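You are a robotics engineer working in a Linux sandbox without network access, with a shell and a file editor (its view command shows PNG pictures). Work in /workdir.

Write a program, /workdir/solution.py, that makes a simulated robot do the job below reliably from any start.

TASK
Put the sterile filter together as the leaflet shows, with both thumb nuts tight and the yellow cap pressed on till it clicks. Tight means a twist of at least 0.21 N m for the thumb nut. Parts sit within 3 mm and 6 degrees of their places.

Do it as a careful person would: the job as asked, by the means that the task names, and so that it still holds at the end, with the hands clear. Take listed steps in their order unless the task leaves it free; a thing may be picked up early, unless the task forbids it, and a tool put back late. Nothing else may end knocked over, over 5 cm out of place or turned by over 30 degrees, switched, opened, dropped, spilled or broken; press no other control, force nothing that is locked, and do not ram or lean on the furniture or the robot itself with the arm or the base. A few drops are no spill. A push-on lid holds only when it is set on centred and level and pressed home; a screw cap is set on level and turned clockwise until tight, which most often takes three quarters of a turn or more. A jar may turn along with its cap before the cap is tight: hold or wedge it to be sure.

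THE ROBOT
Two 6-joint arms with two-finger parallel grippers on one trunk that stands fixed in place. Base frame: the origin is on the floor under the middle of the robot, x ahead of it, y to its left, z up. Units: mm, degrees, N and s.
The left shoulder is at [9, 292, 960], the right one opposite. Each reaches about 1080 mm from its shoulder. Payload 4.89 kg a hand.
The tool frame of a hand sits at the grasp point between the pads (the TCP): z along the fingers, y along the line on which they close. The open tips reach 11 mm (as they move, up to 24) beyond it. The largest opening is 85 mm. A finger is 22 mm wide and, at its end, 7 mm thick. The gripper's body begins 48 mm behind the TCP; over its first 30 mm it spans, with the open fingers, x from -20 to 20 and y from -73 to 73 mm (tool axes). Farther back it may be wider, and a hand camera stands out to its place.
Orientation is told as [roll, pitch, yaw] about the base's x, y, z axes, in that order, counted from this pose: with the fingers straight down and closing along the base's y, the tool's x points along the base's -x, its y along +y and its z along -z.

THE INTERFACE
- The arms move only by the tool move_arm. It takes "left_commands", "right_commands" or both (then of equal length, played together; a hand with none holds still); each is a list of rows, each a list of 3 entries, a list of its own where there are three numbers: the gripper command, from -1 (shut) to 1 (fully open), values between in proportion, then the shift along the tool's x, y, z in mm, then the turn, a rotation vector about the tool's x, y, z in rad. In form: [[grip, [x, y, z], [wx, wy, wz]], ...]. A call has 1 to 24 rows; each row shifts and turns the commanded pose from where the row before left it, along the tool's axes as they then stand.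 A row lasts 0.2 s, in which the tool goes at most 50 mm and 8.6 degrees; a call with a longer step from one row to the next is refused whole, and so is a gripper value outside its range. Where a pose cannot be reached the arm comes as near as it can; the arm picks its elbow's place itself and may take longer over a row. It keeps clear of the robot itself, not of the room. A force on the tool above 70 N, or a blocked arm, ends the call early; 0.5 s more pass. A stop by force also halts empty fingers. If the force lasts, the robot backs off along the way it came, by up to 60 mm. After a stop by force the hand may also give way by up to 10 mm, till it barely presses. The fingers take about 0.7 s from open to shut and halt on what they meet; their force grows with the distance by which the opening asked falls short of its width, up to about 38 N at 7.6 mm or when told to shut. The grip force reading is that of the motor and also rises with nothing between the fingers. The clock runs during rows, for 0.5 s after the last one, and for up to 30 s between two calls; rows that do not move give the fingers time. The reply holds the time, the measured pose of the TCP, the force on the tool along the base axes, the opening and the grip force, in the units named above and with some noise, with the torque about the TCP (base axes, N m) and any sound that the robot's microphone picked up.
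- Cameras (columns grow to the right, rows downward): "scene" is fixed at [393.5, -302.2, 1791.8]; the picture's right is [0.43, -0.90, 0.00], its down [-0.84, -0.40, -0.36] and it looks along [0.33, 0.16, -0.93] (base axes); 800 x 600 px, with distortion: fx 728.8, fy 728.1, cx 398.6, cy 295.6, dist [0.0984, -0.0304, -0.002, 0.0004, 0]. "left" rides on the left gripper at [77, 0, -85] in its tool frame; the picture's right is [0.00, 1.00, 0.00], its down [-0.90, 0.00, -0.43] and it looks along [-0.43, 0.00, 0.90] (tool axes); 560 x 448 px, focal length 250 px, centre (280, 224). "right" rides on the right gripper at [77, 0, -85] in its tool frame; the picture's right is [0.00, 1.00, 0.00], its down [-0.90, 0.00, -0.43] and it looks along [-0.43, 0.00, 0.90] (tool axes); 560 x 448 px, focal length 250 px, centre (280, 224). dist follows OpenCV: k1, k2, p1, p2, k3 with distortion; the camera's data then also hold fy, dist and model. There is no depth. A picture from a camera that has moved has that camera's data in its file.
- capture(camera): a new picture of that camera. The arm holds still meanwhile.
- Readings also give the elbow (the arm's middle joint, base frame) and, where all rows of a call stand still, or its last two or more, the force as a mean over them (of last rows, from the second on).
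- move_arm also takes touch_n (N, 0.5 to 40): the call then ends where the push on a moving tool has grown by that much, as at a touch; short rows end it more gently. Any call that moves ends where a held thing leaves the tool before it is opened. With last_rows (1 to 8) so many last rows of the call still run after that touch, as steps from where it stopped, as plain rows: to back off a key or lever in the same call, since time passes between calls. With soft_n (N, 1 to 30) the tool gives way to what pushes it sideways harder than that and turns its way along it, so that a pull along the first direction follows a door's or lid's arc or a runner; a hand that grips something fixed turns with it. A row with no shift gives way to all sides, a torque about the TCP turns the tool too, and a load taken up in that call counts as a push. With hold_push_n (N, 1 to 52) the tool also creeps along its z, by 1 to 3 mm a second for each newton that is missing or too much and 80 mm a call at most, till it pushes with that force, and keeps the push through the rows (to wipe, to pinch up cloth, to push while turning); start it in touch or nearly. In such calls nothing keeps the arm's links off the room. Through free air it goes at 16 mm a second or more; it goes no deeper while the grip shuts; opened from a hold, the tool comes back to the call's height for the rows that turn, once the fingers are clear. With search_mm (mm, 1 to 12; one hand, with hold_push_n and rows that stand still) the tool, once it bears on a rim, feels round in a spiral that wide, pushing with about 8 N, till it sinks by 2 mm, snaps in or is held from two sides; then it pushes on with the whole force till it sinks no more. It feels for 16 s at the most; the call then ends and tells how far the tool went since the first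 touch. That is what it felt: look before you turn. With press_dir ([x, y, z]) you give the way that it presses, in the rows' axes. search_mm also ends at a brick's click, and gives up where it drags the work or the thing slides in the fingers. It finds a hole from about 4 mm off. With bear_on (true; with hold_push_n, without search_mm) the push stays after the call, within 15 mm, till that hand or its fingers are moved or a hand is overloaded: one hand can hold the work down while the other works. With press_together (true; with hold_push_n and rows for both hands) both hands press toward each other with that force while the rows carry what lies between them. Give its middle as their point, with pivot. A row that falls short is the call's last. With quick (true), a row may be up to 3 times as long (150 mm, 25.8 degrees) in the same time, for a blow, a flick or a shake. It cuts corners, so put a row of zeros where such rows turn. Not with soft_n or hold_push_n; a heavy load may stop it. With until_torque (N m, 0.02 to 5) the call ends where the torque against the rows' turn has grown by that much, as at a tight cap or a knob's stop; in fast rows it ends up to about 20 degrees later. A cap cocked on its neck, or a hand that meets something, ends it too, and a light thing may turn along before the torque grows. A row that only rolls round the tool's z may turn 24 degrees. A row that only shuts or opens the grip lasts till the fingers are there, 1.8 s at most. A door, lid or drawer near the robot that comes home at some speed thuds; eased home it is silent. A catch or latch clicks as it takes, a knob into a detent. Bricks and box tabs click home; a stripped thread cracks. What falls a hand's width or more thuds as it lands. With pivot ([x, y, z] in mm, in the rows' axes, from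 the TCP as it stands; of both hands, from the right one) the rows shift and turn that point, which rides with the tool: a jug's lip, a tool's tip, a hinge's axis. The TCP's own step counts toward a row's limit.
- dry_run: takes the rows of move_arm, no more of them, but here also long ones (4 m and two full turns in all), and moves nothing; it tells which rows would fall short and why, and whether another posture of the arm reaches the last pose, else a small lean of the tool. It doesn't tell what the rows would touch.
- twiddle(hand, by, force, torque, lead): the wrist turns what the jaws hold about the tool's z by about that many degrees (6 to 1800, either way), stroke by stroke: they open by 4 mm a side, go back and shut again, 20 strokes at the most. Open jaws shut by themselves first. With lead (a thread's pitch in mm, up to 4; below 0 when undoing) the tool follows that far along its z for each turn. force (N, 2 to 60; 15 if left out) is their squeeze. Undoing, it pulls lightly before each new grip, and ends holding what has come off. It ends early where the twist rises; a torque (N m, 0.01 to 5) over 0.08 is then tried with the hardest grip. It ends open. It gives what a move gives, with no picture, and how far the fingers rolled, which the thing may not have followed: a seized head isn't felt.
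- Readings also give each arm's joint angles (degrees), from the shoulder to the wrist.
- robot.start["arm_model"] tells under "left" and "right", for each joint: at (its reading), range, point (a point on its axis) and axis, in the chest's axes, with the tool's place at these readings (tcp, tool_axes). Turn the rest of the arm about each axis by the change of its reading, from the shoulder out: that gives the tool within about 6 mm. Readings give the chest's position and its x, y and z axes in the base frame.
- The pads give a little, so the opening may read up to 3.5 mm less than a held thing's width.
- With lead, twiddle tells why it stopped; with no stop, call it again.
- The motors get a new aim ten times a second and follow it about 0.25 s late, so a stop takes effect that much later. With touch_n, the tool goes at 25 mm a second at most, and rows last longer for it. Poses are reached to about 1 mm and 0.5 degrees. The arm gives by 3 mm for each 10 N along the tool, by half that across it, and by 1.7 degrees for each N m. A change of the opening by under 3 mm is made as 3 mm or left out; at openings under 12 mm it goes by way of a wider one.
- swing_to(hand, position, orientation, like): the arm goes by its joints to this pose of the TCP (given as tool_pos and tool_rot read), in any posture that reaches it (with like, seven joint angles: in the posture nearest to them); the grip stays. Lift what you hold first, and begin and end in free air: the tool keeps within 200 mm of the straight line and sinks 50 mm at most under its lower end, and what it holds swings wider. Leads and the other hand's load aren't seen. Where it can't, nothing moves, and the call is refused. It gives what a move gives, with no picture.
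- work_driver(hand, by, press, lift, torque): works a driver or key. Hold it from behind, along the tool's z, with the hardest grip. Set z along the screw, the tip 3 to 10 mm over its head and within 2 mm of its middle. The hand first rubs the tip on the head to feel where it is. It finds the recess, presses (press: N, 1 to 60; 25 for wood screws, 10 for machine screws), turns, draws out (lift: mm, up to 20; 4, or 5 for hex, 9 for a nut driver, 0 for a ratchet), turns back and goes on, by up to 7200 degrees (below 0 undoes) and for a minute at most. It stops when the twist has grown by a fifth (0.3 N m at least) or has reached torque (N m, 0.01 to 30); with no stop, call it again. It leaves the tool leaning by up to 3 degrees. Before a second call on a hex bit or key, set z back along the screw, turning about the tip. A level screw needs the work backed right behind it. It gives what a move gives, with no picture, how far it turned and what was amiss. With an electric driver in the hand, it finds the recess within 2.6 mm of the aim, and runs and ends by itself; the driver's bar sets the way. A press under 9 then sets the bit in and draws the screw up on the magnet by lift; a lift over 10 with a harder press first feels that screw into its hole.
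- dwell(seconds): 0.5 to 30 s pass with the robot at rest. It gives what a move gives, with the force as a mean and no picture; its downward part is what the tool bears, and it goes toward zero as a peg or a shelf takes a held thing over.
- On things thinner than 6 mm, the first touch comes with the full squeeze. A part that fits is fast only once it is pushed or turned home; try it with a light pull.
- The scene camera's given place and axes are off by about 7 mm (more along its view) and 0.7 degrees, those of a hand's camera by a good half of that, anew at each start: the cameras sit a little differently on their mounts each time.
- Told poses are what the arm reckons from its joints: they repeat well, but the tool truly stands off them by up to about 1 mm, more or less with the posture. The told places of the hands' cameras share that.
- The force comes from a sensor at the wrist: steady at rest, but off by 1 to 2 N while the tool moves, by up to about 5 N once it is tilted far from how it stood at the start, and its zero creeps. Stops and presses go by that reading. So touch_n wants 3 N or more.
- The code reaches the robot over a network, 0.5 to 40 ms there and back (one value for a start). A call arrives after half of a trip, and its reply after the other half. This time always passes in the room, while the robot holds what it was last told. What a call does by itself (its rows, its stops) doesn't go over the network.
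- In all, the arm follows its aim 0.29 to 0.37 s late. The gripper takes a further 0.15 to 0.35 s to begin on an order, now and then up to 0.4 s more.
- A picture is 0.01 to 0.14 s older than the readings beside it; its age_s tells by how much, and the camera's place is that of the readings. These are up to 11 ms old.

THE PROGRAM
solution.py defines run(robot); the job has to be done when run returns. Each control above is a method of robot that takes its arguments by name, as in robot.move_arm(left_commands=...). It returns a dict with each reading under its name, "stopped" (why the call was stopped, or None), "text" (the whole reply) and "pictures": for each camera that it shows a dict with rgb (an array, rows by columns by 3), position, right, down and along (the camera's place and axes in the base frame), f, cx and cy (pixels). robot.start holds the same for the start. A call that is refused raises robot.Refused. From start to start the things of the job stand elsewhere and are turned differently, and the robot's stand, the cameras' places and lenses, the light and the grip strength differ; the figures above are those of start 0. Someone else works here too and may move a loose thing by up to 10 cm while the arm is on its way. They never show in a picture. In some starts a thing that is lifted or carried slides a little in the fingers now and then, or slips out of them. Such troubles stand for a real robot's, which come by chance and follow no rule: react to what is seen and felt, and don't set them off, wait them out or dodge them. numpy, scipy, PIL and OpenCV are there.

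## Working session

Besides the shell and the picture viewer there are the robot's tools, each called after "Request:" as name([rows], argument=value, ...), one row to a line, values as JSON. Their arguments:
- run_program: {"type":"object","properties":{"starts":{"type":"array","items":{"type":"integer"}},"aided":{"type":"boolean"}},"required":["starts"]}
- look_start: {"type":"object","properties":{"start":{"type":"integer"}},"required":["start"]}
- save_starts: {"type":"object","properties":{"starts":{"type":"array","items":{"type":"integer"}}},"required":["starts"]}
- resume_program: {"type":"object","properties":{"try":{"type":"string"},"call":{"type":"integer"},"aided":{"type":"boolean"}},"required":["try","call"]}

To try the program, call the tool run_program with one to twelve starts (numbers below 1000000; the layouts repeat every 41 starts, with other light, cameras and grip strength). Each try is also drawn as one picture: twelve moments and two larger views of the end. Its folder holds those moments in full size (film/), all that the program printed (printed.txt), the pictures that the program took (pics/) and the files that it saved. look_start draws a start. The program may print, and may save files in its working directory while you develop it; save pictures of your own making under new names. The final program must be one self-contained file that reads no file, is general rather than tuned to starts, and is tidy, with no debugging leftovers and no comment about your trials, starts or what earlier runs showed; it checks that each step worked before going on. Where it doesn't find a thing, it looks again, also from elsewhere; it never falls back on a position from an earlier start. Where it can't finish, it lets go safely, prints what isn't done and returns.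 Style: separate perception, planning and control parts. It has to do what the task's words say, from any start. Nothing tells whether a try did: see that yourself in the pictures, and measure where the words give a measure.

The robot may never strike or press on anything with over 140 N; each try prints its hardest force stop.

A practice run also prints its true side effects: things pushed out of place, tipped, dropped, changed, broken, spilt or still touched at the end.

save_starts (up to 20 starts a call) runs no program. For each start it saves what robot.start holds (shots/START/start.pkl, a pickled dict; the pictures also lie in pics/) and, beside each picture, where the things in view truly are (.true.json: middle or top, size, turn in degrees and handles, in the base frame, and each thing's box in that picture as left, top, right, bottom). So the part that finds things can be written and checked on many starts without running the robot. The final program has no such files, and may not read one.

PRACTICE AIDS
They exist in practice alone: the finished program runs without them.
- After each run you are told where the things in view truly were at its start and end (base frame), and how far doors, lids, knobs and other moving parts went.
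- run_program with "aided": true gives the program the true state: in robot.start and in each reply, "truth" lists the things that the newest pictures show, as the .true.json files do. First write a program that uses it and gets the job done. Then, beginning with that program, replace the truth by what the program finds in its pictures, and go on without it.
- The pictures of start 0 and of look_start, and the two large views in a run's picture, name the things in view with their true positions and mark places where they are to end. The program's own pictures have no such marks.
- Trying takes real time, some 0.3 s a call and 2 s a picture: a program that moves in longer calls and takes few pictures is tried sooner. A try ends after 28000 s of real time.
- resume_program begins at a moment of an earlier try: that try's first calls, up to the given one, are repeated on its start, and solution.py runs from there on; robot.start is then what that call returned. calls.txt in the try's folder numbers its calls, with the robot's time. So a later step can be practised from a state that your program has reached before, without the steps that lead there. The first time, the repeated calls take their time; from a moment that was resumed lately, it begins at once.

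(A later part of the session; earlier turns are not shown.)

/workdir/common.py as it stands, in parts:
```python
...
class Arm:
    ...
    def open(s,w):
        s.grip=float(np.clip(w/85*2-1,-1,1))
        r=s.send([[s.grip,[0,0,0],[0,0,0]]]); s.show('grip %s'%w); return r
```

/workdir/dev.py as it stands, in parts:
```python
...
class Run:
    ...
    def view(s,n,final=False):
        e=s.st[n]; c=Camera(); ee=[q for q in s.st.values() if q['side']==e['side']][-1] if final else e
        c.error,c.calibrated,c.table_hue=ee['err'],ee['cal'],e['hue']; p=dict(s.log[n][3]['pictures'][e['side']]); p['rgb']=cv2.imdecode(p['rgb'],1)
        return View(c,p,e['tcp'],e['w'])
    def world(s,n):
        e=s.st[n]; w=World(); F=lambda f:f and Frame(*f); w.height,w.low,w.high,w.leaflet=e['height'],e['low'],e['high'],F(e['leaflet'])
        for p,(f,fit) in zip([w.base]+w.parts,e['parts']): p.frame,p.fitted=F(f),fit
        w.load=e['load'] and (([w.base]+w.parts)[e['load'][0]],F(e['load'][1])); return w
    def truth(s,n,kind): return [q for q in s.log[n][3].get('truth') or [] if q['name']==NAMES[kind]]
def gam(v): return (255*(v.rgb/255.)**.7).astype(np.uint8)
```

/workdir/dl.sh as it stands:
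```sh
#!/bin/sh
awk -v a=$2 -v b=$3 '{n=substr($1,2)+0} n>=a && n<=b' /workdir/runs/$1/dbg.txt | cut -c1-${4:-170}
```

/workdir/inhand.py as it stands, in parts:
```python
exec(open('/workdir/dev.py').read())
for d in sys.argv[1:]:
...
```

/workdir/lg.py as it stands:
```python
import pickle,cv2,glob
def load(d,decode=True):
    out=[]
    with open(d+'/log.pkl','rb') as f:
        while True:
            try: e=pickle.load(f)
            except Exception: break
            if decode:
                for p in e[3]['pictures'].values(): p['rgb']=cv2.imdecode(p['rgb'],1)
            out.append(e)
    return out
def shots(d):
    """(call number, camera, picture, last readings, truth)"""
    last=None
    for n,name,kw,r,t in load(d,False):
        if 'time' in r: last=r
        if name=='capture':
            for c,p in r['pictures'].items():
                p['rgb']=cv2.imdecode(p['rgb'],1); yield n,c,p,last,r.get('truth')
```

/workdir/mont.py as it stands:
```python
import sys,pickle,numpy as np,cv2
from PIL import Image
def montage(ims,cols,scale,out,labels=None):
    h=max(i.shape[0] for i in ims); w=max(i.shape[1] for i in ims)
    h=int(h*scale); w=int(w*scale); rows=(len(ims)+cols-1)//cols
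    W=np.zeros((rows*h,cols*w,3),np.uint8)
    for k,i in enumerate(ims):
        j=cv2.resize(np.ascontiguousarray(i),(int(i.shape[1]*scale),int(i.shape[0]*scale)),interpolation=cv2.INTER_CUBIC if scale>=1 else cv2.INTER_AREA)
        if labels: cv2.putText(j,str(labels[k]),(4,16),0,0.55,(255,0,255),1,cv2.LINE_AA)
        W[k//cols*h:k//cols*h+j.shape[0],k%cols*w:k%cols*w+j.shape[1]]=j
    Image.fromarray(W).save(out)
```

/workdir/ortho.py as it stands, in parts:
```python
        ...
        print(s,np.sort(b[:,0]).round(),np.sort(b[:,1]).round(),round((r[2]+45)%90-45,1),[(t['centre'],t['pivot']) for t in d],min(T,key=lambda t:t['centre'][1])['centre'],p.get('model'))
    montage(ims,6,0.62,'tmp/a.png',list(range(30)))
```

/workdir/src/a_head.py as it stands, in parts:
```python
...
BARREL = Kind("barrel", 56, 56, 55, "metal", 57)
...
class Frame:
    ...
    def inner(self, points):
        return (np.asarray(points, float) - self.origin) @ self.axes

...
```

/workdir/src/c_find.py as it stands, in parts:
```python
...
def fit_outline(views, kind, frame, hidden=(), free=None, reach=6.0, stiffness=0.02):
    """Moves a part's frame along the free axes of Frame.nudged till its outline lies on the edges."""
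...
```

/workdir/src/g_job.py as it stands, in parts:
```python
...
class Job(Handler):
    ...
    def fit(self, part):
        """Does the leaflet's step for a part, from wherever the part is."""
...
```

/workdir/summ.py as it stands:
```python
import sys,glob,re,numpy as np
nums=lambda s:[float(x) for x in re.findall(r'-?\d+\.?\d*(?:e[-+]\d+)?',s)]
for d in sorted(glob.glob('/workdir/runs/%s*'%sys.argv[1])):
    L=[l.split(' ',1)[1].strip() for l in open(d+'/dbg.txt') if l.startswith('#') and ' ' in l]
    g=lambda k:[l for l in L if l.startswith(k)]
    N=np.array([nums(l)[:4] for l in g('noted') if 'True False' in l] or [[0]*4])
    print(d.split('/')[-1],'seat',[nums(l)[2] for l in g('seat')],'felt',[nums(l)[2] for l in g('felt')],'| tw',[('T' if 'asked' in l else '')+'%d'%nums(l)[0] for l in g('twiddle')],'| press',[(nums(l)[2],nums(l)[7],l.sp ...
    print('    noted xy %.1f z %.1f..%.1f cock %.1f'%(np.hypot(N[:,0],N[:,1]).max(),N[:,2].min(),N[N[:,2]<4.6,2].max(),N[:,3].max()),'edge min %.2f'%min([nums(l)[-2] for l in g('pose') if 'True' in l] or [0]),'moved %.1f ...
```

Request:
run_program(starts=[82,84,85,87,94,98,99,100,103,106,109,111], aided=true)

```text
start 82: the program ran to its end; ended at 939 s after 324 calls; force stops 0; side effects: none; picture: runs/022_start82/film.png
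truly, at the start (base frame, mm): filter base middle [750.0, -196.0, 813.0], turned -95.0 degrees; porous support disc middle [777.0, 36.0, 747.0], turned -62.0 degrees; membrane ring middle [631.0, 67.0, 747.0], turned -129.0 degrees; filter barrel middle [761.0, 167.0, 767.0], turned 11.0 degrees; stepped seal middle [944.0, -441.0, 747.0], turned -161.0 degrees; head plate middle [614.0, -141.0, 754.0], turned -89.0 degrees; thumb nut middle [696.0, -427.0, 748.0], turned 40.0 degrees; thumb nut middle [716.0, -350.0, 748.0], turned 166.0 degrees; inlet cap middle [796.0, -432.0, 749.0], turned 143.0 degrees; track shoe middle [446.0, 351.0, 768.0], turned -95.0 degrees
truly, at the end (base frame, mm): filter base middle [749.0, -196.0, 813.0], turned -95.0 degrees; porous support disc middle [748.0, -196.0, 787.0], turned -27.0 degrees; membrane ring middle [748.0, -196.0, 795.0], turned -176.0 degrees; filter barrel middle [748.0, -197.0, 824.0], turned -33.0 degrees; stepped seal middle [747.0, -197.0, 855.0], turned -166.0 degrees; head plate middle [747.0, -196.0, 877.0], turned -95.0 degrees; thumb nut middle [752.0, -136.0, 881.0], turned -12.0 degrees; thumb nut middle [742.0, -256.0, 881.0], turned 176.0 degrees; inlet cap middle [747.0, -196.0, 888.0], turned 162.0 degrees; track shoe middle [446.0, 351.0, 768.0], turned -95.0 degrees; track shoe middle [445.0, 429.0, 768.0], turned -86.0 degrees; retaining cap middle [340.0, 345.0, 747.0], turned 90.0 degrees; star nut middle [360.0, 415.0, 748.0], turned 90.0 degrees; star nut middle [288.0, 415.0, 748.0], turned 90.0 degrees; pump drive middle [415.0, 560.0, 811.0], turned -90.0 degrees; pump leaflet middle [669.0, 560.0, 873.0], turned -90.0 degrees
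#323 The filter is assembled.

start 84: the program ran to its end; ended at 1420 s after 581 calls; force stops 0; side effects: none; picture: runs/022_start84/film.png
truly, at the start (base frame, mm): filter base middle [872.0, -210.0, 813.0], turned -90.0 degrees; porous support disc middle [757.0, -225.0, 747.0], turned -133.0 degrees; membrane ring middle [754.0, -106.0, 747.0], turned -41.0 degrees; filter barrel middle [803.0, 85.0, 767.0], turned 101.0 degrees; stepped seal middle [876.0, -422.0, 747.0], turned -30.0 degrees; head plate middle [759.0, -474.0, 754.0], turned 60.0 degrees; thumb nut middle [877.0, -339.0, 748.0], turned 179.0 degrees; thumb nut middle [706.0, -351.0, 748.0], turned 73.0 degrees; inlet cap middle [775.0, -334.0, 749.0], turned 20.0 degrees; track shoe middle [545.0, 301.0, 768.0], turned -95.0 degrees; retaining cap middle [440.0, 295.0, 747.0], turned 90.0 degrees; track shoe middle [544.0, 379.0, 768.0], turned -86.0 degrees; star nut middle [460.0, 365.0, 748.0], turned 90.0 degrees
truly, at the end (base frame, mm): filter base middle [872.0, -210.0, 813.0], turned -90.0 degrees; porous support disc middle [871.0, -210.0, 787.0], turned -56.0 degrees; membrane ring middle [871.0, -211.0, 795.0], turned -71.0 degrees; filter barrel middle [870.0, -212.0, 824.0], turned 84.0 degrees; stepped seal middle [870.0, -213.0, 855.0], turned -47.0 degrees; head plate middle [870.0, -210.0, 877.0], turned 90.0 degrees; thumb nut middle [870.0, -150.0, 881.0], turned -163.0 degrees; thumb nut middle [870.0, -270.0, 881.0], turned 123.0 degrees; inlet cap middle [870.0, -210.0, 888.0], turned 63.0 degrees; track shoe middle [545.0, 301.0, 768.0], turned -95.0 degrees; pump leaflet middle [769.0, 510.0, 873.0], turned -90.0 degrees
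#111 Trying again: the barrel does not go onto its seat
#141 Trying again: the barrel is gone
#282 Trying again: the seal is not seen on its seat
#402 Trying again: stopped in row 4 (right hand): the held thing left the tool; the commanded pose is now the measured one
#580 The filter is assembled.

start 85: the program ran to its end; ended at 912 s after 333 calls; force stops 0; side effects: none; picture: runs/022_start85/film.png
truly, at the start (base frame, mm): filter base middle [793.0, -59.0, 813.0], turned 93.0 degrees; porous support disc middle [684.0, 170.0, 747.0], turned -17.0 degrees; membrane ring middle [673.0, 27.0, 747.0], turned -32.0 degrees; filter barrel middle [826.0, 77.0, 767.0], turned -170.0 degrees; stepped seal middle [800.0, -337.0, 747.0], turned -72.0 degrees; head plate middle [684.0, -236.0, 754.0], turned 103.0 degrees; thumb nut middle [971.0, -456.0, 748.0], turned -59.0 degrees; thumb nut middle [702.0, -424.0, 748.0], turned 177.0 degrees; inlet cap middle [852.0, -229.0, 749.0], turned -52.0 degrees; track shoe middle [496.0, 351.0, 768.0], turned -95.0 degrees; retaining cap middle [390.0, 345.0, 747.0], turned 90.0 degrees; track shoe middle [495.0, 429.0, 768.0], turned -86.0 degrees; star nut middle [410.0, 415.0, 748.0], turned 90.0 degrees
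truly, at the end (base frame, mm): filter base middle [793.0, -59.0, 813.0], turned 93.0 degrees; porous support disc middle [795.0, -58.0, 787.0], turned 46.0 degrees; membrane ring middle [795.0, -59.0, 795.0], turned -98.0 degrees; filter barrel middle [795.0, -59.0, 824.0], turned -147.0 degrees; stepped seal middle [794.0, -58.0, 855.0], turned -79.0 degrees; head plate middle [795.0, -58.0, 877.0], turned 94.0 degrees; thumb nut middle [791.0, 1.0, 881.0], turned -107.0 degrees; thumb nut middle [798.0, -118.0, 881.0], turned -173.0 degrees; inlet cap middle [795.0, -58.0, 888.0], turned -28.0 degrees; pump leaflet middle [719.0, 560.0, 873.0], turned -90.0 degrees
#154 Trying again: the head plate has slid in the fingers
#332 The filter is assembled.

start 87: the program ran to its end; ended at 956 s after 342 calls; force stops 0; side effects: none; picture: runs/022_start87/film.png
truly, at the start (base frame, mm): filter base middle [857.0, -196.0, 813.0], turned 88.0 degrees; porous support disc middle [868.0, 36.0, 747.0], turned -36.0 degrees; membrane ring middle [682.0, 89.0, 747.0], turned 70.0 degrees; filter barrel middle [824.0, 133.0, 767.0], turned -109.0 degrees; stepped seal middle [810.0, -465.0, 747.0], turned 127.0 degrees; head plate middle [730.0, -135.0, 754.0], turned -116.0 degrees; thumb nut middle [752.0, -344.0, 748.0], turned -168.0 degrees; thumb nut middle [888.0, -364.0, 748.0], turned 171.0 degrees; inlet cap middle [744.0, -247.0, 749.0], turned -156.0 degrees; track shoe middle [546.0, 351.0, 768.0], turned -95.0 degrees; retaining cap middle [440.0, 345.0, 747.0], turned 90.0 degrees; track shoe middle [545.0, 429.0, 768.0], turned -86.0 degrees
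truly, at the end (base frame, mm): filter base middle [857.0, -196.0, 813.0], turned 88.0 degrees; porous support disc middle [859.0, -197.0, 787.0], turned -108.0 degrees; membrane ring middle [859.0, -196.0, 795.0], turned 28.0 degrees; filter barrel middle [859.0, -197.0, 824.0], turned -71.0 degrees; stepped seal middle [858.0, -196.0, 855.0], turned 145.0 degrees; head plate middle [859.0, -196.0, 877.0], turned -92.0 degrees; thumb nut middle [861.0, -136.0, 881.0], turned 131.0 degrees; thumb nut middle [856.0, -256.0, 881.0], turned 107.0 degrees; inlet cap middle [859.0, -196.0, 888.0], turned -138.0 degrees; track shoe middle [546.0, 351.0, 768.0], turned -95.0 degrees; retaining cap middle [440.0, 345.0, 747.0], turned 90.0 degrees; track shoe middle [545.0, 429.0, 768.0], turned -86.0 degrees; star nut middle [460.0, 415.0, 748.0], turned 90.0 degrees; pump drive middle [515.0, 560.0, 811.0], turned -90.0 degrees
#341 The filter is assembled.

start 94: the program ran to its end; ended at 1187 s after 438 calls; force stops 0; side effects: none; picture: runs/022_start94/film.png
truly, at the start (base frame, mm): filter base middle [898.0, -160.0, 813.0], turned -91.0 degrees; porous support disc middle [926.0, 70.0, 747.0], turned -23.0 degrees; membrane ring middle [813.0, 0.0, 747.0], turned 125.0 degrees; filter barrel middle [771.0, 101.0, 767.0], turned 105.0 degrees; stepped seal middle [765.0, -458.0, 747.0], turned -73.0 degrees; head plate middle [787.0, -138.0, 754.0], turned -90.0 degrees; thumb nut middle [978.0, -496.0, 748.0], turned -171.0 degrees; thumb nut middle [882.0, -354.0, 748.0], turned -48.0 degrees; inlet cap middle [783.0, -318.0, 749.0], turned 54.0 degrees; door middle [150.0, -622.0, 999.0], turned to 0.0 degrees (shut 0.0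, open 100.0); track shoe middle [596.0, 351.0, 768.0], turned -95.0 degrees; retaining cap middle [490.0, 345.0, 747.0], turned 90.0 degrees
truly, at the end (base frame, mm): filter base middle [876.0, -164.0, 813.0], turned -91.0 degrees; porous support disc middle [875.0, -164.0, 787.0], turned 125.0 degrees; membrane ring middle [875.0, -165.0, 795.0], turned -175.0 degrees; filter barrel middle [874.0, -164.0, 824.0], turned 64.0 degrees; stepped seal middle [874.0, -165.0, 855.0], turned -65.0 degrees; head plate middle [875.0, -164.0, 877.0], turned -90.0 degrees; thumb nut middle [876.0, -104.0, 881.0], turned 136.0 degrees; thumb nut middle [874.0, -224.0, 881.0], turned -108.0 degrees; inlet cap middle [875.0, -164.0, 888.0], turned 73.0 degrees; track shoe middle [596.0, 351.0, 768.0], turned -95.0 degrees; track shoe middle [595.0, 429.0, 768.0], turned -86.0 degrees
truly, parts that move: door turns from 0 (shut) to 100 (open) degrees: 0 at the start, 0 to 0 on the way, 0 at the end
#143 Trying again: the barrel does not go onto its seat
#179 Trying again: the barrel does not go onto its seat
#437 The filter is assembled.

start 98: the program ran to its end; ended at 839 s after 296 calls; force stops 0; side effects: none; picture: runs/022_start98/film.png
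truly, at the start (base frame, mm): filter base middle [813.0, -211.0, 813.0], turned -80.0 degrees; porous support disc middle [801.0, -25.0, 747.0], turned 154.0 degrees; membrane ring middle [699.0, -14.0, 747.0], turned -124.0 degrees; filter barrel middle [731.0, 87.0, 767.0], turned -133.0 degrees; stepped seal middle [690.0, -389.0, 747.0], turned -72.0 degrees; head plate middle [683.0, -256.0, 754.0], turned -75.0 degrees; thumb nut middle [819.0, -421.0, 748.0], turned -153.0 degrees; thumb nut middle [909.0, -472.0, 748.0], turned -172.0 degrees; inlet cap middle [789.0, -351.0, 749.0], turned -112.0 degrees; track shoe middle [495.0, 301.0, 768.0], turned -95.0 degrees
truly, at the end (base frame, mm): filter base middle [812.0, -210.0, 813.0], turned -79.0 degrees; porous support disc middle [812.0, -211.0, 787.0], turned 94.0 degrees; membrane ring middle [812.0, -211.0, 795.0], turned -93.0 degrees; filter barrel middle [812.0, -210.0, 824.0], turned -82.0 degrees; stepped seal middle [811.0, -210.0, 855.0], turned -71.0 degrees; head plate middle [811.0, -211.0, 877.0], turned -79.0 degrees; thumb nut middle [822.0, -270.0, 881.0], turned 157.0 degrees; thumb nut middle [800.0, -152.0, 881.0], turned 125.0 degrees; inlet cap middle [811.0, -211.0, 889.0], turned -111.0 degrees; track shoe middle [495.0, 301.0, 768.0], turned -95.0 degrees; retaining cap middle [390.0, 295.0, 747.0], turned 90.0 degrees; pump leaflet middle [719.0, 510.0, 873.0], turned -90.0 degrees
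#295 The filter is assembled.

start 99: the program ran to its end; ended at 902 s after 323 calls; force stops 0; side effects: none; picture: runs/022_start99/film.png
truly, at the start (base frame, mm): filter base middle [874.0, -151.0, 813.0], turned -89.0 degrees; porous support disc middle [827.0, 90.0, 747.0], turned -164.0 degrees; membrane ring middle [726.0, 72.0, 747.0], turned 18.0 degrees; filter barrel middle [771.0, -15.0, 767.0], turned 69.0 degrees; stepped seal middle [751.0, -348.0, 747.0], turned -176.0 degrees; head plate middle [745.0, -145.0, 754.0], turned -114.0 degrees; thumb nut middle [849.0, -31.0, 748.0], turned 14.0 degrees; thumb nut middle [846.0, -291.0, 748.0], turned 140.0 degrees; inlet cap middle [973.0, -465.0, 749.0], turned -53.0 degrees; track shoe middle [546.0, 351.0, 768.0], turned -95.0 degrees; retaining cap middle [440.0, 345.0, 747.0], turned 90.0 degrees
truly, at the end (base frame, mm): filter base middle [874.0, -151.0, 813.0], turned -89.0 degrees; porous support disc middle [872.0, -150.0, 787.0], turned 66.0 degrees; membrane ring middle [873.0, -150.0, 795.0], turned 69.0 degrees; filter barrel middle [873.0, -150.0, 824.0], turned 14.0 degrees; stepped seal middle [872.0, -151.0, 855.0], turned -150.0 degrees; head plate middle [873.0, -151.0, 877.0], turned -89.0 degrees; thumb nut middle [871.0, -91.0, 881.0], turned -12.0 degrees; thumb nut middle [873.0, -211.0, 881.0], turned 133.0 degrees; inlet cap middle [873.0, -151.0, 888.0], turned -72.0 degrees; track shoe middle [546.0, 351.0, 768.0], turned -95.0 degrees
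#322 The filter is assembled.

start 100: the program ran to its end; ended at 862 s after 310 calls; force stops 0; side effects: none; picture: runs/022_start100/film.png
truly, at the start (base frame, mm): filter base middle [819.0, -179.0, 813.0], turned -91.0 degrees; porous support disc middle [830.0, -31.0, 747.0], turned 18.0 degrees; membrane ring middle [702.0, -21.0, 747.0], turned 11.0 degrees; filter barrel middle [684.0, -134.0, 767.0], turned 73.0 degrees; stepped seal middle [790.0, -430.0, 747.0], turned -170.0 degrees; head plate middle [697.0, -276.0, 754.0], turned -93.0 degrees; thumb nut middle [711.0, -420.0, 748.0], turned 55.0 degrees; thumb nut middle [873.0, -572.0, 748.0], turned -143.0 degrees; inlet cap middle [743.0, -556.0, 749.0], turned 31.0 degrees; track shoe middle [496.0, 251.0, 768.0], turned -95.0 degrees; retaining cap middle [390.0, 245.0, 747.0], turned 90.0 degrees
truly, at the end (base frame, mm): filter base middle [819.0, -179.0, 813.0], turned -91.0 degrees; porous support disc middle [817.0, -179.0, 787.0], turned 77.0 degrees; membrane ring middle [818.0, -179.0, 795.0], turned 40.0 degrees; filter barrel middle [817.0, -179.0, 824.0], turned 112.0 degrees; stepped seal middle [817.0, -179.0, 855.0], turned -160.0 degrees; head plate middle [817.0, -178.0, 877.0], turned -91.0 degrees; thumb nut middle [816.0, -239.0, 881.0], turned 55.0 degrees; thumb nut middle [818.0, -119.0, 881.0], turned 140.0 degrees; inlet cap middle [817.0, -178.0, 888.0], turned 21.0 degrees; track shoe middle [496.0, 251.0, 768.0], turned -95.0 degrees; pump leaflet middle [719.0, 460.0, 873.0], turned -90.0 degrees
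#309 The filter is assembled.

start 103: the program ran to its end; ended at 1180 s after 459 calls; force stops 0; side effects: none; picture: runs/022_start103/film.png
truly, at the start (base frame, mm): filter base middle [866.0, -211.0, 813.0], turned -94.0 degrees; porous support disc middle [781.0, 14.0, 747.0], turned 107.0 degrees; membrane ring middle [769.0, -69.0, 747.0], turned -86.0 degrees; filter barrel middle [875.0, -8.0, 767.0], turned 28.0 degrees; stepped seal middle [946.0, -544.0, 747.0], turned 38.0 degrees; head plate middle [752.0, -191.0, 754.0], turned -93.0 degrees; thumb nut middle [859.0, -340.0, 748.0], turned 35.0 degrees; thumb nut middle [681.0, -264.0, 748.0], turned 16.0 degrees; inlet cap middle [719.0, -393.0, 749.0], turned -122.0 degrees; track shoe middle [545.0, 301.0, 768.0], turned -95.0 degrees; retaining cap middle [440.0, 295.0, 747.0], turned 90.0 degrees; track shoe middle [544.0, 379.0, 768.0], turned -86.0 degrees
truly, at the end (base frame, mm): filter base middle [866.0, -211.0, 813.0], turned -94.0 degrees; membrane ring middle [864.0, -211.0, 795.0], turned -14.0 degrees; filter barrel middle [864.0, -211.0, 824.0], turned 125.0 degrees; stepped seal middle [864.0, -211.0, 855.0], turned 35.0 degrees; head plate middle [864.0, -212.0, 877.0], turned -94.0 degrees; thumb nut middle [860.0, -271.0, 881.0], turned 6.0 degrees; thumb nut middle [869.0, -151.0, 881.0], turned -43.0 degrees; inlet cap middle [864.0, -212.0, 888.0], turned -115.0 degrees; pump leaflet middle [769.0, 510.0, 873.0], turned -90.0 degrees
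#123 Trying again: the barrel does not go onto its seat
#156 Trying again: the barrel is gone
#458 The filter is assembled.

start 106: the program ran to its end; ended at 890 s after 326 calls; force stops 0; side effects: none; picture: runs/022_start106/film.png
truly, at the start (base frame, mm): filter base middle [859.0, -153.0, 813.0], turned -95.0 degrees; porous support disc middle [886.0, 29.0, 747.0], turned -114.0 degrees; membrane ring middle [742.0, 182.0, 747.0], turned 158.0 degrees; filter barrel middle [786.0, 50.0, 767.0], turned -59.0 degrees; stepped seal middle [834.0, -323.0, 747.0], turned -84.0 degrees; head plate middle [735.0, -134.0, 754.0], turned -97.0 degrees; thumb nut middle [964.0, -420.0, 748.0], turned -135.0 degrees; thumb nut middle [727.0, -281.0, 748.0], turned 92.0 degrees; inlet cap middle [826.0, -267.0, 749.0], turned 7.0 degrees; track shoe middle [545.0, 351.0, 768.0], turned -95.0 degrees; retaining cap middle [440.0, 345.0, 747.0], turned 90.0 degrees
truly, at the end (base frame, mm): filter base middle [859.0, -152.0, 813.0], turned -96.0 degrees; porous support disc middle [858.0, -151.0, 787.0], turned -80.0 degrees; membrane ring middle [859.0, -151.0, 795.0], turned -167.0 degrees; filter barrel middle [858.0, -152.0, 824.0], turned 15.0 degrees; stepped seal middle [858.0, -152.0, 855.0], turned -80.0 degrees; head plate middle [858.0, -152.0, 877.0], turned -96.0 degrees; thumb nut middle [852.0, -212.0, 881.0], turned -140.0 degrees; thumb nut middle [864.0, -93.0, 881.0], turned 79.0 degrees; inlet cap middle [858.0, -152.0, 889.0], turned 2.0 degrees; track shoe middle [545.0, 351.0, 768.0], turned -95.0 degrees; retaining cap middle [440.0, 345.0, 747.0], turned 90.0 degrees; track shoe middle [544.0, 429.0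, 768.0], turned -86.0 degrees; star nut middle [460.0, 415.0, 748.0], turned 90.0 degrees; star nut middle [388.0, 415.0, 748.0], turned 90.0 degrees; pump drive middle [515.0, 560.0, 811.0], turned -90.0 degrees
#325 The filter is assembled.

start 109: the program ran to its end; ended at 904 s after 319 calls; force stops 0; side effects: none; picture: runs/022_start109/film.png
truly, at the start (base frame, mm): filter base middle [763.0, -196.0, 813.0], turned -100.0 degrees; porous support disc middle [654.0, -311.0, 747.0], turned 91.0 degrees; membrane ring middle [704.0, 123.0, 747.0], turned 65.0 degrees; filter barrel middle [687.0, 11.0, 767.0], turned 172.0 degrees; stepped seal middle [821.0, -465.0, 747.0], turned 74.0 degrees; head plate middle [615.0, -166.0, 754.0], turned -90.0 degrees; thumb nut middle [657.0, -377.0, 748.0], turned -15.0 degrees; thumb nut middle [728.0, -418.0, 748.0], turned -161.0 degrees; inlet cap middle [716.0, -512.0, 749.0], turned 9.0 degrees; door middle [0.0, -622.0, 999.0], turned to 0.0 degrees (shut 0.0, open 100.0); track shoe middle [445.0, 351.0, 768.0], turned -95.0 degrees
truly, at the end (base frame, mm): filter base middle [762.0, -196.0, 813.0], turned -100.0 degrees; membrane ring middle [761.0, -196.0, 795.0], turned -25.0 degrees; filter barrel middle [761.0, -196.0, 824.0], turned -158.0 degrees; stepped seal middle [761.0, -196.0, 855.0], turned 145.0 degrees; head plate middle [761.0, -196.0, 877.0], turned -100.0 degrees; thumb nut middle [771.0, -137.0, 881.0], turned -7.0 degrees; thumb nut middle [751.0, -255.0, 881.0], turned -168.0 degrees; inlet cap middle [761.0, -196.0, 889.0], turned 23.0 degrees; track shoe middle [445.0, 351.0, 768.0], turned -95.0 degrees; pump leaflet middle [668.0, 560.0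, 873.0], turned -90.0 degrees
truly, parts that move: door turns from 0 (shut) to 100 (open) degrees: 0 at the start, 0 to 0 on the way, 0 at the end
#318 The filter is assembled.

start 111: the program ran to its end; ended at 876 s after 318 calls; force stops 0; side effects: none; picture: runs/022_start111/film.png
truly, at the start (base frame, mm): filter base middle [754.0, -181.0, 813.0], turned -102.0 degrees; porous support disc middle [672.0, 112.0, 747.0], turned 42.0 degrees; membrane ring middle [648.0, -12.0, 747.0], turned -77.0 degrees; filter barrel middle [762.0, 96.0, 767.0], turned 62.0 degrees; stepped seal middle [695.0, -456.0, 747.0], turned -84.0 degrees; head plate middle [619.0, -161.0, 754.0], turned 109.0 degrees; thumb nut middle [807.0, -382.0, 748.0], turned 46.0 degrees; thumb nut middle [606.0, -303.0, 748.0], turned -81.0 degrees; inlet cap middle [687.0, -329.0, 749.0], turned 113.0 degrees; door middle [0.0, -622.0, 999.0], turned to 0.0 degrees (shut 0.0, open 100.0)
truly, at the end (base frame, mm): filter base middle [754.0, -181.0, 813.0], turned -102.0 degrees; porous support disc middle [753.0, -181.0, 787.0], turned -40.0 degrees; membrane ring middle [753.0, -181.0, 795.0], turned -48.0 degrees; filter barrel middle [753.0, -181.0, 824.0], turned 90.0 degrees; stepped seal middle [752.0, -181.0, 855.0], turned -76.0 degrees; head plate middle [752.0, -181.0, 877.0], turned 79.0 degrees; thumb nut middle [740.0, -239.0, 881.0], turned 63.0 degrees; thumb nut middle [765.0, -122.0, 881.0], turned -68.0 degrees; inlet cap middle [752.0, -181.0, 888.0], turned 142.0 degrees; track shoe middle [445.0, 351.0, 768.0], turned -95.0 degrees; track shoe middle [444.0, 429.0, 768.0], turned -86.0 degrees; retaining cap middle [340.0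, 345.0, 747.0], turned 90.0 degrees; star nut middle [360.0, 415.0, 748.0], turned 90.0 degrees; pump drive middle [415.0, 560.0, 811.0], turned -90.0 degrees; pump leaflet middle [668.0, 560.0, 873.0], turned -90.0 degrees
truly, parts that move: door turns from 0 (shut) to 100 (open) degrees: 0 at the start, 0 to 0 on the way, 0 at the end
#317 The filter is assembled.
```

```bash
cd /workdir; python3 summ.py 022 | cut -c1-260; ./dl.sh 022_start84 60 290
```

```text
022_start100 seat [0.5, 0.1, 0.1, -1.1, 22.86, -0.1, 0.0, -0.8] felt [-1.44] | tw ['900', '900', 'T353', '900', '900', 'T369', 'T14'] | press [(-1.82, 5.0, ' snap')]
    noted xy 1.6 z -1.6..1.6 cock 3.3 edge min 0.58 moved 1.0 s0.98 filter s0.92 d0.18 held s0.26 takes 10 grips 10
022_start103 seat [0.5, 0.7, 20.6, 0.2, 0.1, 24.07, 0.2, 0.1, 7.8] felt [15.4, -0.23, -1.5] | tw ['900', '900', 'T385', '900', '900', 'T369', 'T8'] | press []
    noted xy 1.6 z -1.0..2.2 cock 3.1 edge min 0.44 moved 0.7 s0.98 filter s1.00 d0.18 held s0.04 takes 13 grips 12
022_start106 seat [0.4, 0.2, 0.2, -0.9, -0.1, 5.2, 0.2, -0.6] felt [-0.0] | tw ['900', '900', 'T378', '900', '900', 'T368', 'T0'] | press []
    noted xy 1.6 z -0.8..2.2 cock 3.0 edge min 0.57 moved 0.9 s1.00 filter s1.00 d0.18 held s0.32 takes 11 grips 11
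022_start109 seat [0.5, 0.4, 0.2, -1.3, -0.5, -0.3, -3.4, -1.1] felt [] | tw ['900', '900', 'T376', '900', '900', 'T366', 'T0'] | press []
    noted xy 1.7 z -1.7..1.0 cock 4.0 edge min 0.52 moved 1.7 s0.98 filter s1.00 d0.18 held s0.22 takes 10 grips 10
022_start111 seat [0.2, 0.5, -0.2, -1.2, 4.46, -0.1, -0.1, 7.1] felt [0.06, -2.1] | tw ['900', '900', 'T384', '900', '900', 'T368', 'T1'] | press []
    noted xy 1.0 z -1.2..1.8 cock 3.9 edge min 0.58 moved 0.7 s1.00 filter s1.00 d0.18 held s0.14 takes 9 grips 9
022_start82 seat [0.1, -0.9, -0.2, -1.3, 1.59, 4.9, -0.2, -0.7] felt [-1.71, -0.5] | tw ['900', '900', 'T380', '900', '900', 'T365', 'T7'] | press [(-1.9, 6.1, ' snap')]
    noted xy 1.2 z -1.2..1.8 cock 4.3 edge min 0.56 moved 1.0 s1.00 filter s1.00 d0.18 held s0.22 takes 10 grips 10
022_start84 seat [0.1, 0.4, 22.4, 11.2, 4.6, 1.7, -0.3, -0.3, -0.5] felt [12.6, 4.2, -1.3, -0.6] | tw ['900', '900', 'T378', '900', '900', 'T368', 'T0'] | press [(-1.33, 5.2, ' snap')]
    noted xy 2.8 z -1.2..2.5 cock 3.2 edge min 0.50 moved 1.6 s0.98 filter s0.98 d0.19 held s0.07 takes 12 grips 15
022_start85 seat [0.4, 0.1, -0.1, -0.9, -0.1, -0.3, -0.0, -0.8] felt [] | tw ['900', '900', 'T369', '900', '900', 'T384', 'T0'] | press [(-1.1, 4.9, ' snap')]
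    noted xy 1.4 z -1.5..2.0 cock 2.4 edge min 0.61 moved 1.1 s0.99 filter s1.00 d0.18 held s0.16 takes 12 grips 12
022_start87 seat [0.2, 0.0, 0.8, -0.8, -0.6, -0.1, -0.0, -0.6] felt [] | tw ['900', '900', 'T374', '900', '900', 'T365', 'T0'] | press [(-1.21, 6.8, ' snap')]
    noted xy 1.1 z -1.4..2.2 cock 4.6 edge min 0.60 moved 0.8 s1.00 filter s1.00 d0.18 held s0.18 takes 11 grips 11
022_start94 seat [-0.1, 0.5, 16.6, 8.0, -0.0, -0.8, -0.7, 0.2, 0.1, -0.7] felt [16.1, 7.4] | tw ['900', '900', 'T375', '900', '900', 'T365', 'T0'] | press [(-2.58, 4.9, ' snap')]
    noted xy 1.0 z -1.4..1.7 cock 3.2 edge min 0.58 moved 1.1 s0.98 filter s0.98 d0.18 held s0.01 takes 16 grips 15
022_start98 seat [0.1, -0.0, -0.1, -0.7, 1.8, 5.1, 4.8, -0.7] felt [-0.7, -0.4, -0.4] | tw ['900', '900', 'T379', '900', '900', 'T369', 'T1'] | press []
    noted xy 1.1 z -2.3..2.3 cock 4.6 edge min 0.57 moved 0.9 s1.00 filter s1.00 d0.17 held s0.22 takes 8 grips 8
022_start99 seat [0.6, -0.0, 0.6, -0.1, 0.54, 0.2, -0.0, -0.6] felt [] | tw ['900', '900', 'T377', '900', '900', 'T367', 'T0'] | press [(-0.83, 4.3, ' snap')]
    noted xy 1.6 z -2.2..1.7 cock 4.2 edge min 0.58 moved 1.0 s0.91 filter s0.93 d0.18 held s0.22 takes 11 grips 10
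#60 filter [ 870.02 -210.26] 89.90 1.00 0.79 [0.12 0.09 0.1 ]
#60 pose support disc 2 [ 870.29 -210.82  787.01] [-0.   -0.14  0.99] 0.80 1.00 True
#60 noted support disc [-1.52 -0.26  1.15] 3.2 38.1 True False
#64 take membrane ring right [ 753.9  -106.01  760.76    0.      0.  ] 74 [ 753.9  -106.01] [ 753.21 -106.17]
#66 gripped right [ 753.21 -106.17  760.76    0.      0.  ] 0.0 54.9 29.6 [ 0.03  0.   22.01]
#67 held membrane ring [-0.    0.01 -0.3 ] 0.3 1.00
#68 way [[753, -106, 779, 0, 0], [779, -186, 779, -70, 0], [779, -186, 827, -70, 0], [870, -210, 827, -70, 0]]
#70 held membrane ring [-0.    0.1   0.01] 0.1 1.00
#73 held membrane ring [0.   0.02 0.15] 0.2 1.00
#73 moved? 1.0 0.98 0.41
#79 seat membrane ring [-0.1 -0.2  0.4  0.2  0. ] [ 0.3 -0.4  0.9]
#85 filter [ 870.1  -210.59] 89.89 1.00 0.79 [0.12 0.09 0.1 ]
#85 pose membrane ring 2 [ 870.22 -211.14  792.87] [-0.01 -0.    1.  ] 0.70 1.00 True
#85 noted membrane ring [-0.55 -0.07 -0.93] 0.2 46.9 True False
#88 take barrel right [803.18  84.1  786.26   0.     0.  ] 74 [803.18  84.1 ] [802.79  83.79]
#92 gripped right [802.79  83.79 786.26   0.     0.  ] 0.0 54.9 34.0 [ 0.01 -0.51 47.01]
#93 held barrel [ 0.   -0.   -0.15] 0.1 0.97
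#94 way [[802, 83, 804, 0, 0], [728, -109, 804, 40, 0], [780, -210, 804, 40, 0], [780, -210, 866, 40, 0], [870, -211, 866, 40, 0]]
#97 held barrel [-0.    0.26  1.02] 1.1 0.07
#100 held barrel [ 0.   -0.93 -4.87] 5.0 0.11
#100 moved? 0.5 1.00 0.52
#106 seat barrel [ 0.39 -0.11 22.4  -0.19  0.1 ] [ 0.7 -0.4 -2.7]
#107 felt [ 4.29 -0.41 12.6  -0.89  0.4 ] None
#111 Trying again: the barrel does not go onto its seat
#120 filter [ 870.01 -210.38] 89.93 1.00 0.66 [0.12 0.09 0.1 ]
#124 take barrel right [804.89  33.12 786.26   0.     0.  ] 74 [804.89  33.12] None
#141 Trying again: the barrel is gone
#146 filter [ 870.06 -210.93] 89.90 0.98 0.61 [0.13 0.09 0.1 ]
#168 filter [ 870.11 -211.04] 89.92 0.99 0.60 [0.13 0.09 0.1 ]
#180 blob barrel [796.    44.   765.79] 0.59
#191 pose barrel 5 [790.87  34.98 766.67] [ 1.   -0.   -0.01] 0.54 0.57 True
#191 pose barrel 5 [790.82  34.98 766.68] [ 1.   -0.   -0.01] 0.54 0.57 True
#191 noted barrel [245.93  52.14 -84.37] 28.0 -0.3 False True
#195 gripped right [797.32  34.98 780.38  -0.03   0.  ] -0.5489342317833774 53.9 30.2 [34.1  -0.11 12.81]
#211 pose barrel 5 [804.98  33.83 765.74] [ 0.   -1.   -0.02] 0.55 0.51 True
#211 pose barrel 5 [805.02  33.87 765.75] [-0.   -1.   -0.02] 0.55 0.51 True
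#211 noted barrel [217.31  65.42 -85.49] 28.0 -1.5 False True
#215 gripped right [805.01  18.36 777.14  89.97 -42.  ] 90.93356408003504 53.9 30.0 [-25.34  -0.08  35.62]
#234 pose barrel 5 [805.86  11.25 766.14] [-0.    0.01  1.  ] 0.80 0.85 True
#234 pose barrel 5 [805.85  11.31 766.12] [-0.  0.  1.] 0.80 0.85 True
#234 noted barrel [222.39  64.61 -57.17] 0.1 -0.3 False False
#237 take barrel right [805.82  11.44 786.26   0.     0.  ] 74 [805.82  11.44] [805.9   11.25]
#239 gripped right [805.9   11.25 786.26   0.     0.  ] 0.0 55.2 37.2 [ 0.28 -0.46 47.71]
#240 held barrel [ 0.   -0.03  0.19] 0.2 0.99
#241 way [[806, 12, 804, 0, 0], [729, -130, 804, 40, 0], [780, -211, 804, 40, 0], [780, -211, 866, 40, 0], [870, -211, 866, 40, 0]]
#244 held barrel [ 0.    0.11 -0.21] 0.2 0.86
#247 held barrel [-0.   -0.37 -0.51] 0.6 0.29
#247 moved? 0.7 1.00 0.53
#250 seat barrel [ 0.47  0.06 11.2  -0.02 -0.3 ] [-0.4 -0.6 -0.6]
#251 felt [ 0.57  3.96  4.2   0.18 -0.3 ] stopped in row 4 (right hand): it sank and bears again, or is held from two sides; the commanded pose is now the measured one
#257 filter [ 870.09 -210.49] 89.95 1.00 0.65 [0.13 0.1  0.11]
#257 pose barrel 2 [ 869.81 -209.89  825.89] [-0.04 -0.05  1.  ] 0.70 1.00 True
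#257 noted barrel [-0.87  1.4   2.54] 1.9 57.8 True False
#261 take seal right [ 875.82 -422.67  763.69    0.      0.  ] 72 [ 875.82 -422.67] [ 876.25 -422.33]
#263 gripped right [ 876.25 -422.33  763.69    0.      0.  ] 0.0 52.1 22.7 [-0.05  0.6  24.9 ]
#264 held seal [-0.    0.03  0.32] 0.3 0.74
#265 way [[876, -423, 782, 0, 0], [792, -387, 802, 0, 0], [783, -234, 782, -10, 0], [783, -234, 888, -10, 0], [870, -211, 888, -10, 0]]
#268 held seal [ 0.   -0.17 -0.17] 0.2 0.89
#271 held seal [ 0.   -0.22  0.27] 0.3 0.97
#271 moved? 0.3 1.00 0.54
#275 seat seal [0.06 0.34 4.6  0.05 0.  ] [-0.2 -0.6  1.4]
#276 felt [ 0.76 -4.06 -1.3  -0.05  0.1 ] stopped in row 4 (right hand): it sank and bears again, or is held from two sides; the commanded pose is now the measured one
#282 filter [ 870.12 -210.6 ] 89.98 1.00 0.65 [0.14 0.1  0.11]
#282 pose seal 2 [ 870.37 -213.96  854.06] [-0.01  0.02  1.  ] 0.84 1.00 True
#282 noted seal [-3.25 -0.21 -0.73] 0.4 107.8 False True
#282 Trying again: the seal is not seen on its seat
#285 filter [ 870.32 -210.99] 89.93 1.00 0.64 [0.12 0.09 0.1 ]
#288 filter [ 870.47 -211.02] 89.87 1.00 0.66 [0.12 0.09 0.1 ]
```

```bash
cd /workdir && cat inhand.py | head -30; cat > tmp/t34.py <<'EOF'
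exec(open('/workdir/dev.py').read())
ims=[]
for d in ('022_start84','022_start94','022_start103'):
    R=Run(d)
    for n in R.ns:
        w=R.world(n)
        if w.load and w.load[0].kind is BARREL:
            v=R.view(n); t=R.truth(n,BARREL); fit=fit_outline([v],BARREL,v.tool@w.load[1],free=(1,2),reach=8)
            print(d,n,t and (v.tool.inner(t[0]['centre']),t[0]['tilt']),'%.2f'%fit.support)
            im=gam(v)[40:400,100:460].copy(); cv2.putText(im,d[-3:]+' %d'%n,(5,20),0,.6,(255,0,0),2); ims.append(im)
from PIL import Image
rows=[np.hstack(ims[i:i+6]+[ims[0]*0]*(6-len(ims[i:i+6]))) for i in range(0,len(ims),6)]
Image.fromarray(cv2.resize(np.vstack(rows),None,fx=.75,fy=.75,interpolation=cv2.INTER_AREA)).save('tmp/a.png')
EOF
python3 tmp/t34.py
```

```text
exec(open('/workdir/dev.py').read())
for d in sys.argv[1:]:
    R=Run(d); last=None
    for n in R.ns:
        w=R.world(n)
        if not w.load: last=None; continue
        p,f=w.load; e=R.st[n]; pic=R.log[n][3]['pictures'][e['side']]
        tool=Frame(e['tcp'],np.array([pic['right'],pic['down'],pic['along']]).T@CAMERA_AXES.T)
        T=R.truth(n,p.kind)
        if not T: continue
        q=min(T,key=lambda q:np.linalg.norm(np.array(q['centre'])-tool.origin)); c=tool.inner(q['centre'])
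        if last is not None and np.linalg.norm(c-last)>2: print(d,n,p.kind.name,c-last)
        last=c
print(q)
022_start84 93 (array([-0.21,  0.78, 18.8 ]), 0) 0.97
022_start84 97 (array([-2.96,  0.06, 36.3 ]), 0) 0.07
022_start84 100 (array([17.64,  2.85, 33.56]), 53) 0.11
022_start84 240 (array([ 0.24,  1.38, 18.7 ]), 0) 0.99
022_start84 244 (array([-0.15,  0.73, 19.51]), 0) 0.86
022_start84 247 (array([-0.38,  1.01, 18.9 ]), 0) 0.29
022_start94 129 (array([-0.3 ,  1.14, 19.81]), 0) 0.89
022_start94 134 (array([ 0.77,  1.14, 37.1 ]), 0) 0.21
022_start94 137 (array([ 0.87,  0.72, 37.11]), 1) 0.01
022_start94 161 (array([-0.19,  0.35, 19.7 ]), 0) 0.82
022_start94 165 (array([ 0.24,  0.12, 23.6 ]), 0) 0.48
022_start94 168 (array([-0.08,  0.47, 28.2 ]), 0) 0.19
022_start94 195 (array([-0.35,  1.06, 20.  ]), 0) 0.95
022_start94 200 (array([ 0.77,  0.75, 20.7 ]), 0) 0.97
022_start94 203 (array([ 0.33,  1.18, 21.01]), 0) 0.18
022_start103 105 (array([ 0.1 ,  0.25, 21.  ]), 0) 0.90
022_start103 109 (array([-0.57, -0.04, 38.9 ]), 1) 0.04
022_start103 112 (array([-15.27,   1.91,  35.11]), 40) 0.08
022_start103 265 (array([ 0.03, -0.36, 21.2 ]), 0) 0.89
022_start103 269 (array([ 0.07, -0.42, 21.4 ]), 0) 0.79
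022_start103 272 (array([ 0.12, -0.26, 22.1 ]), 0) 0.14
```

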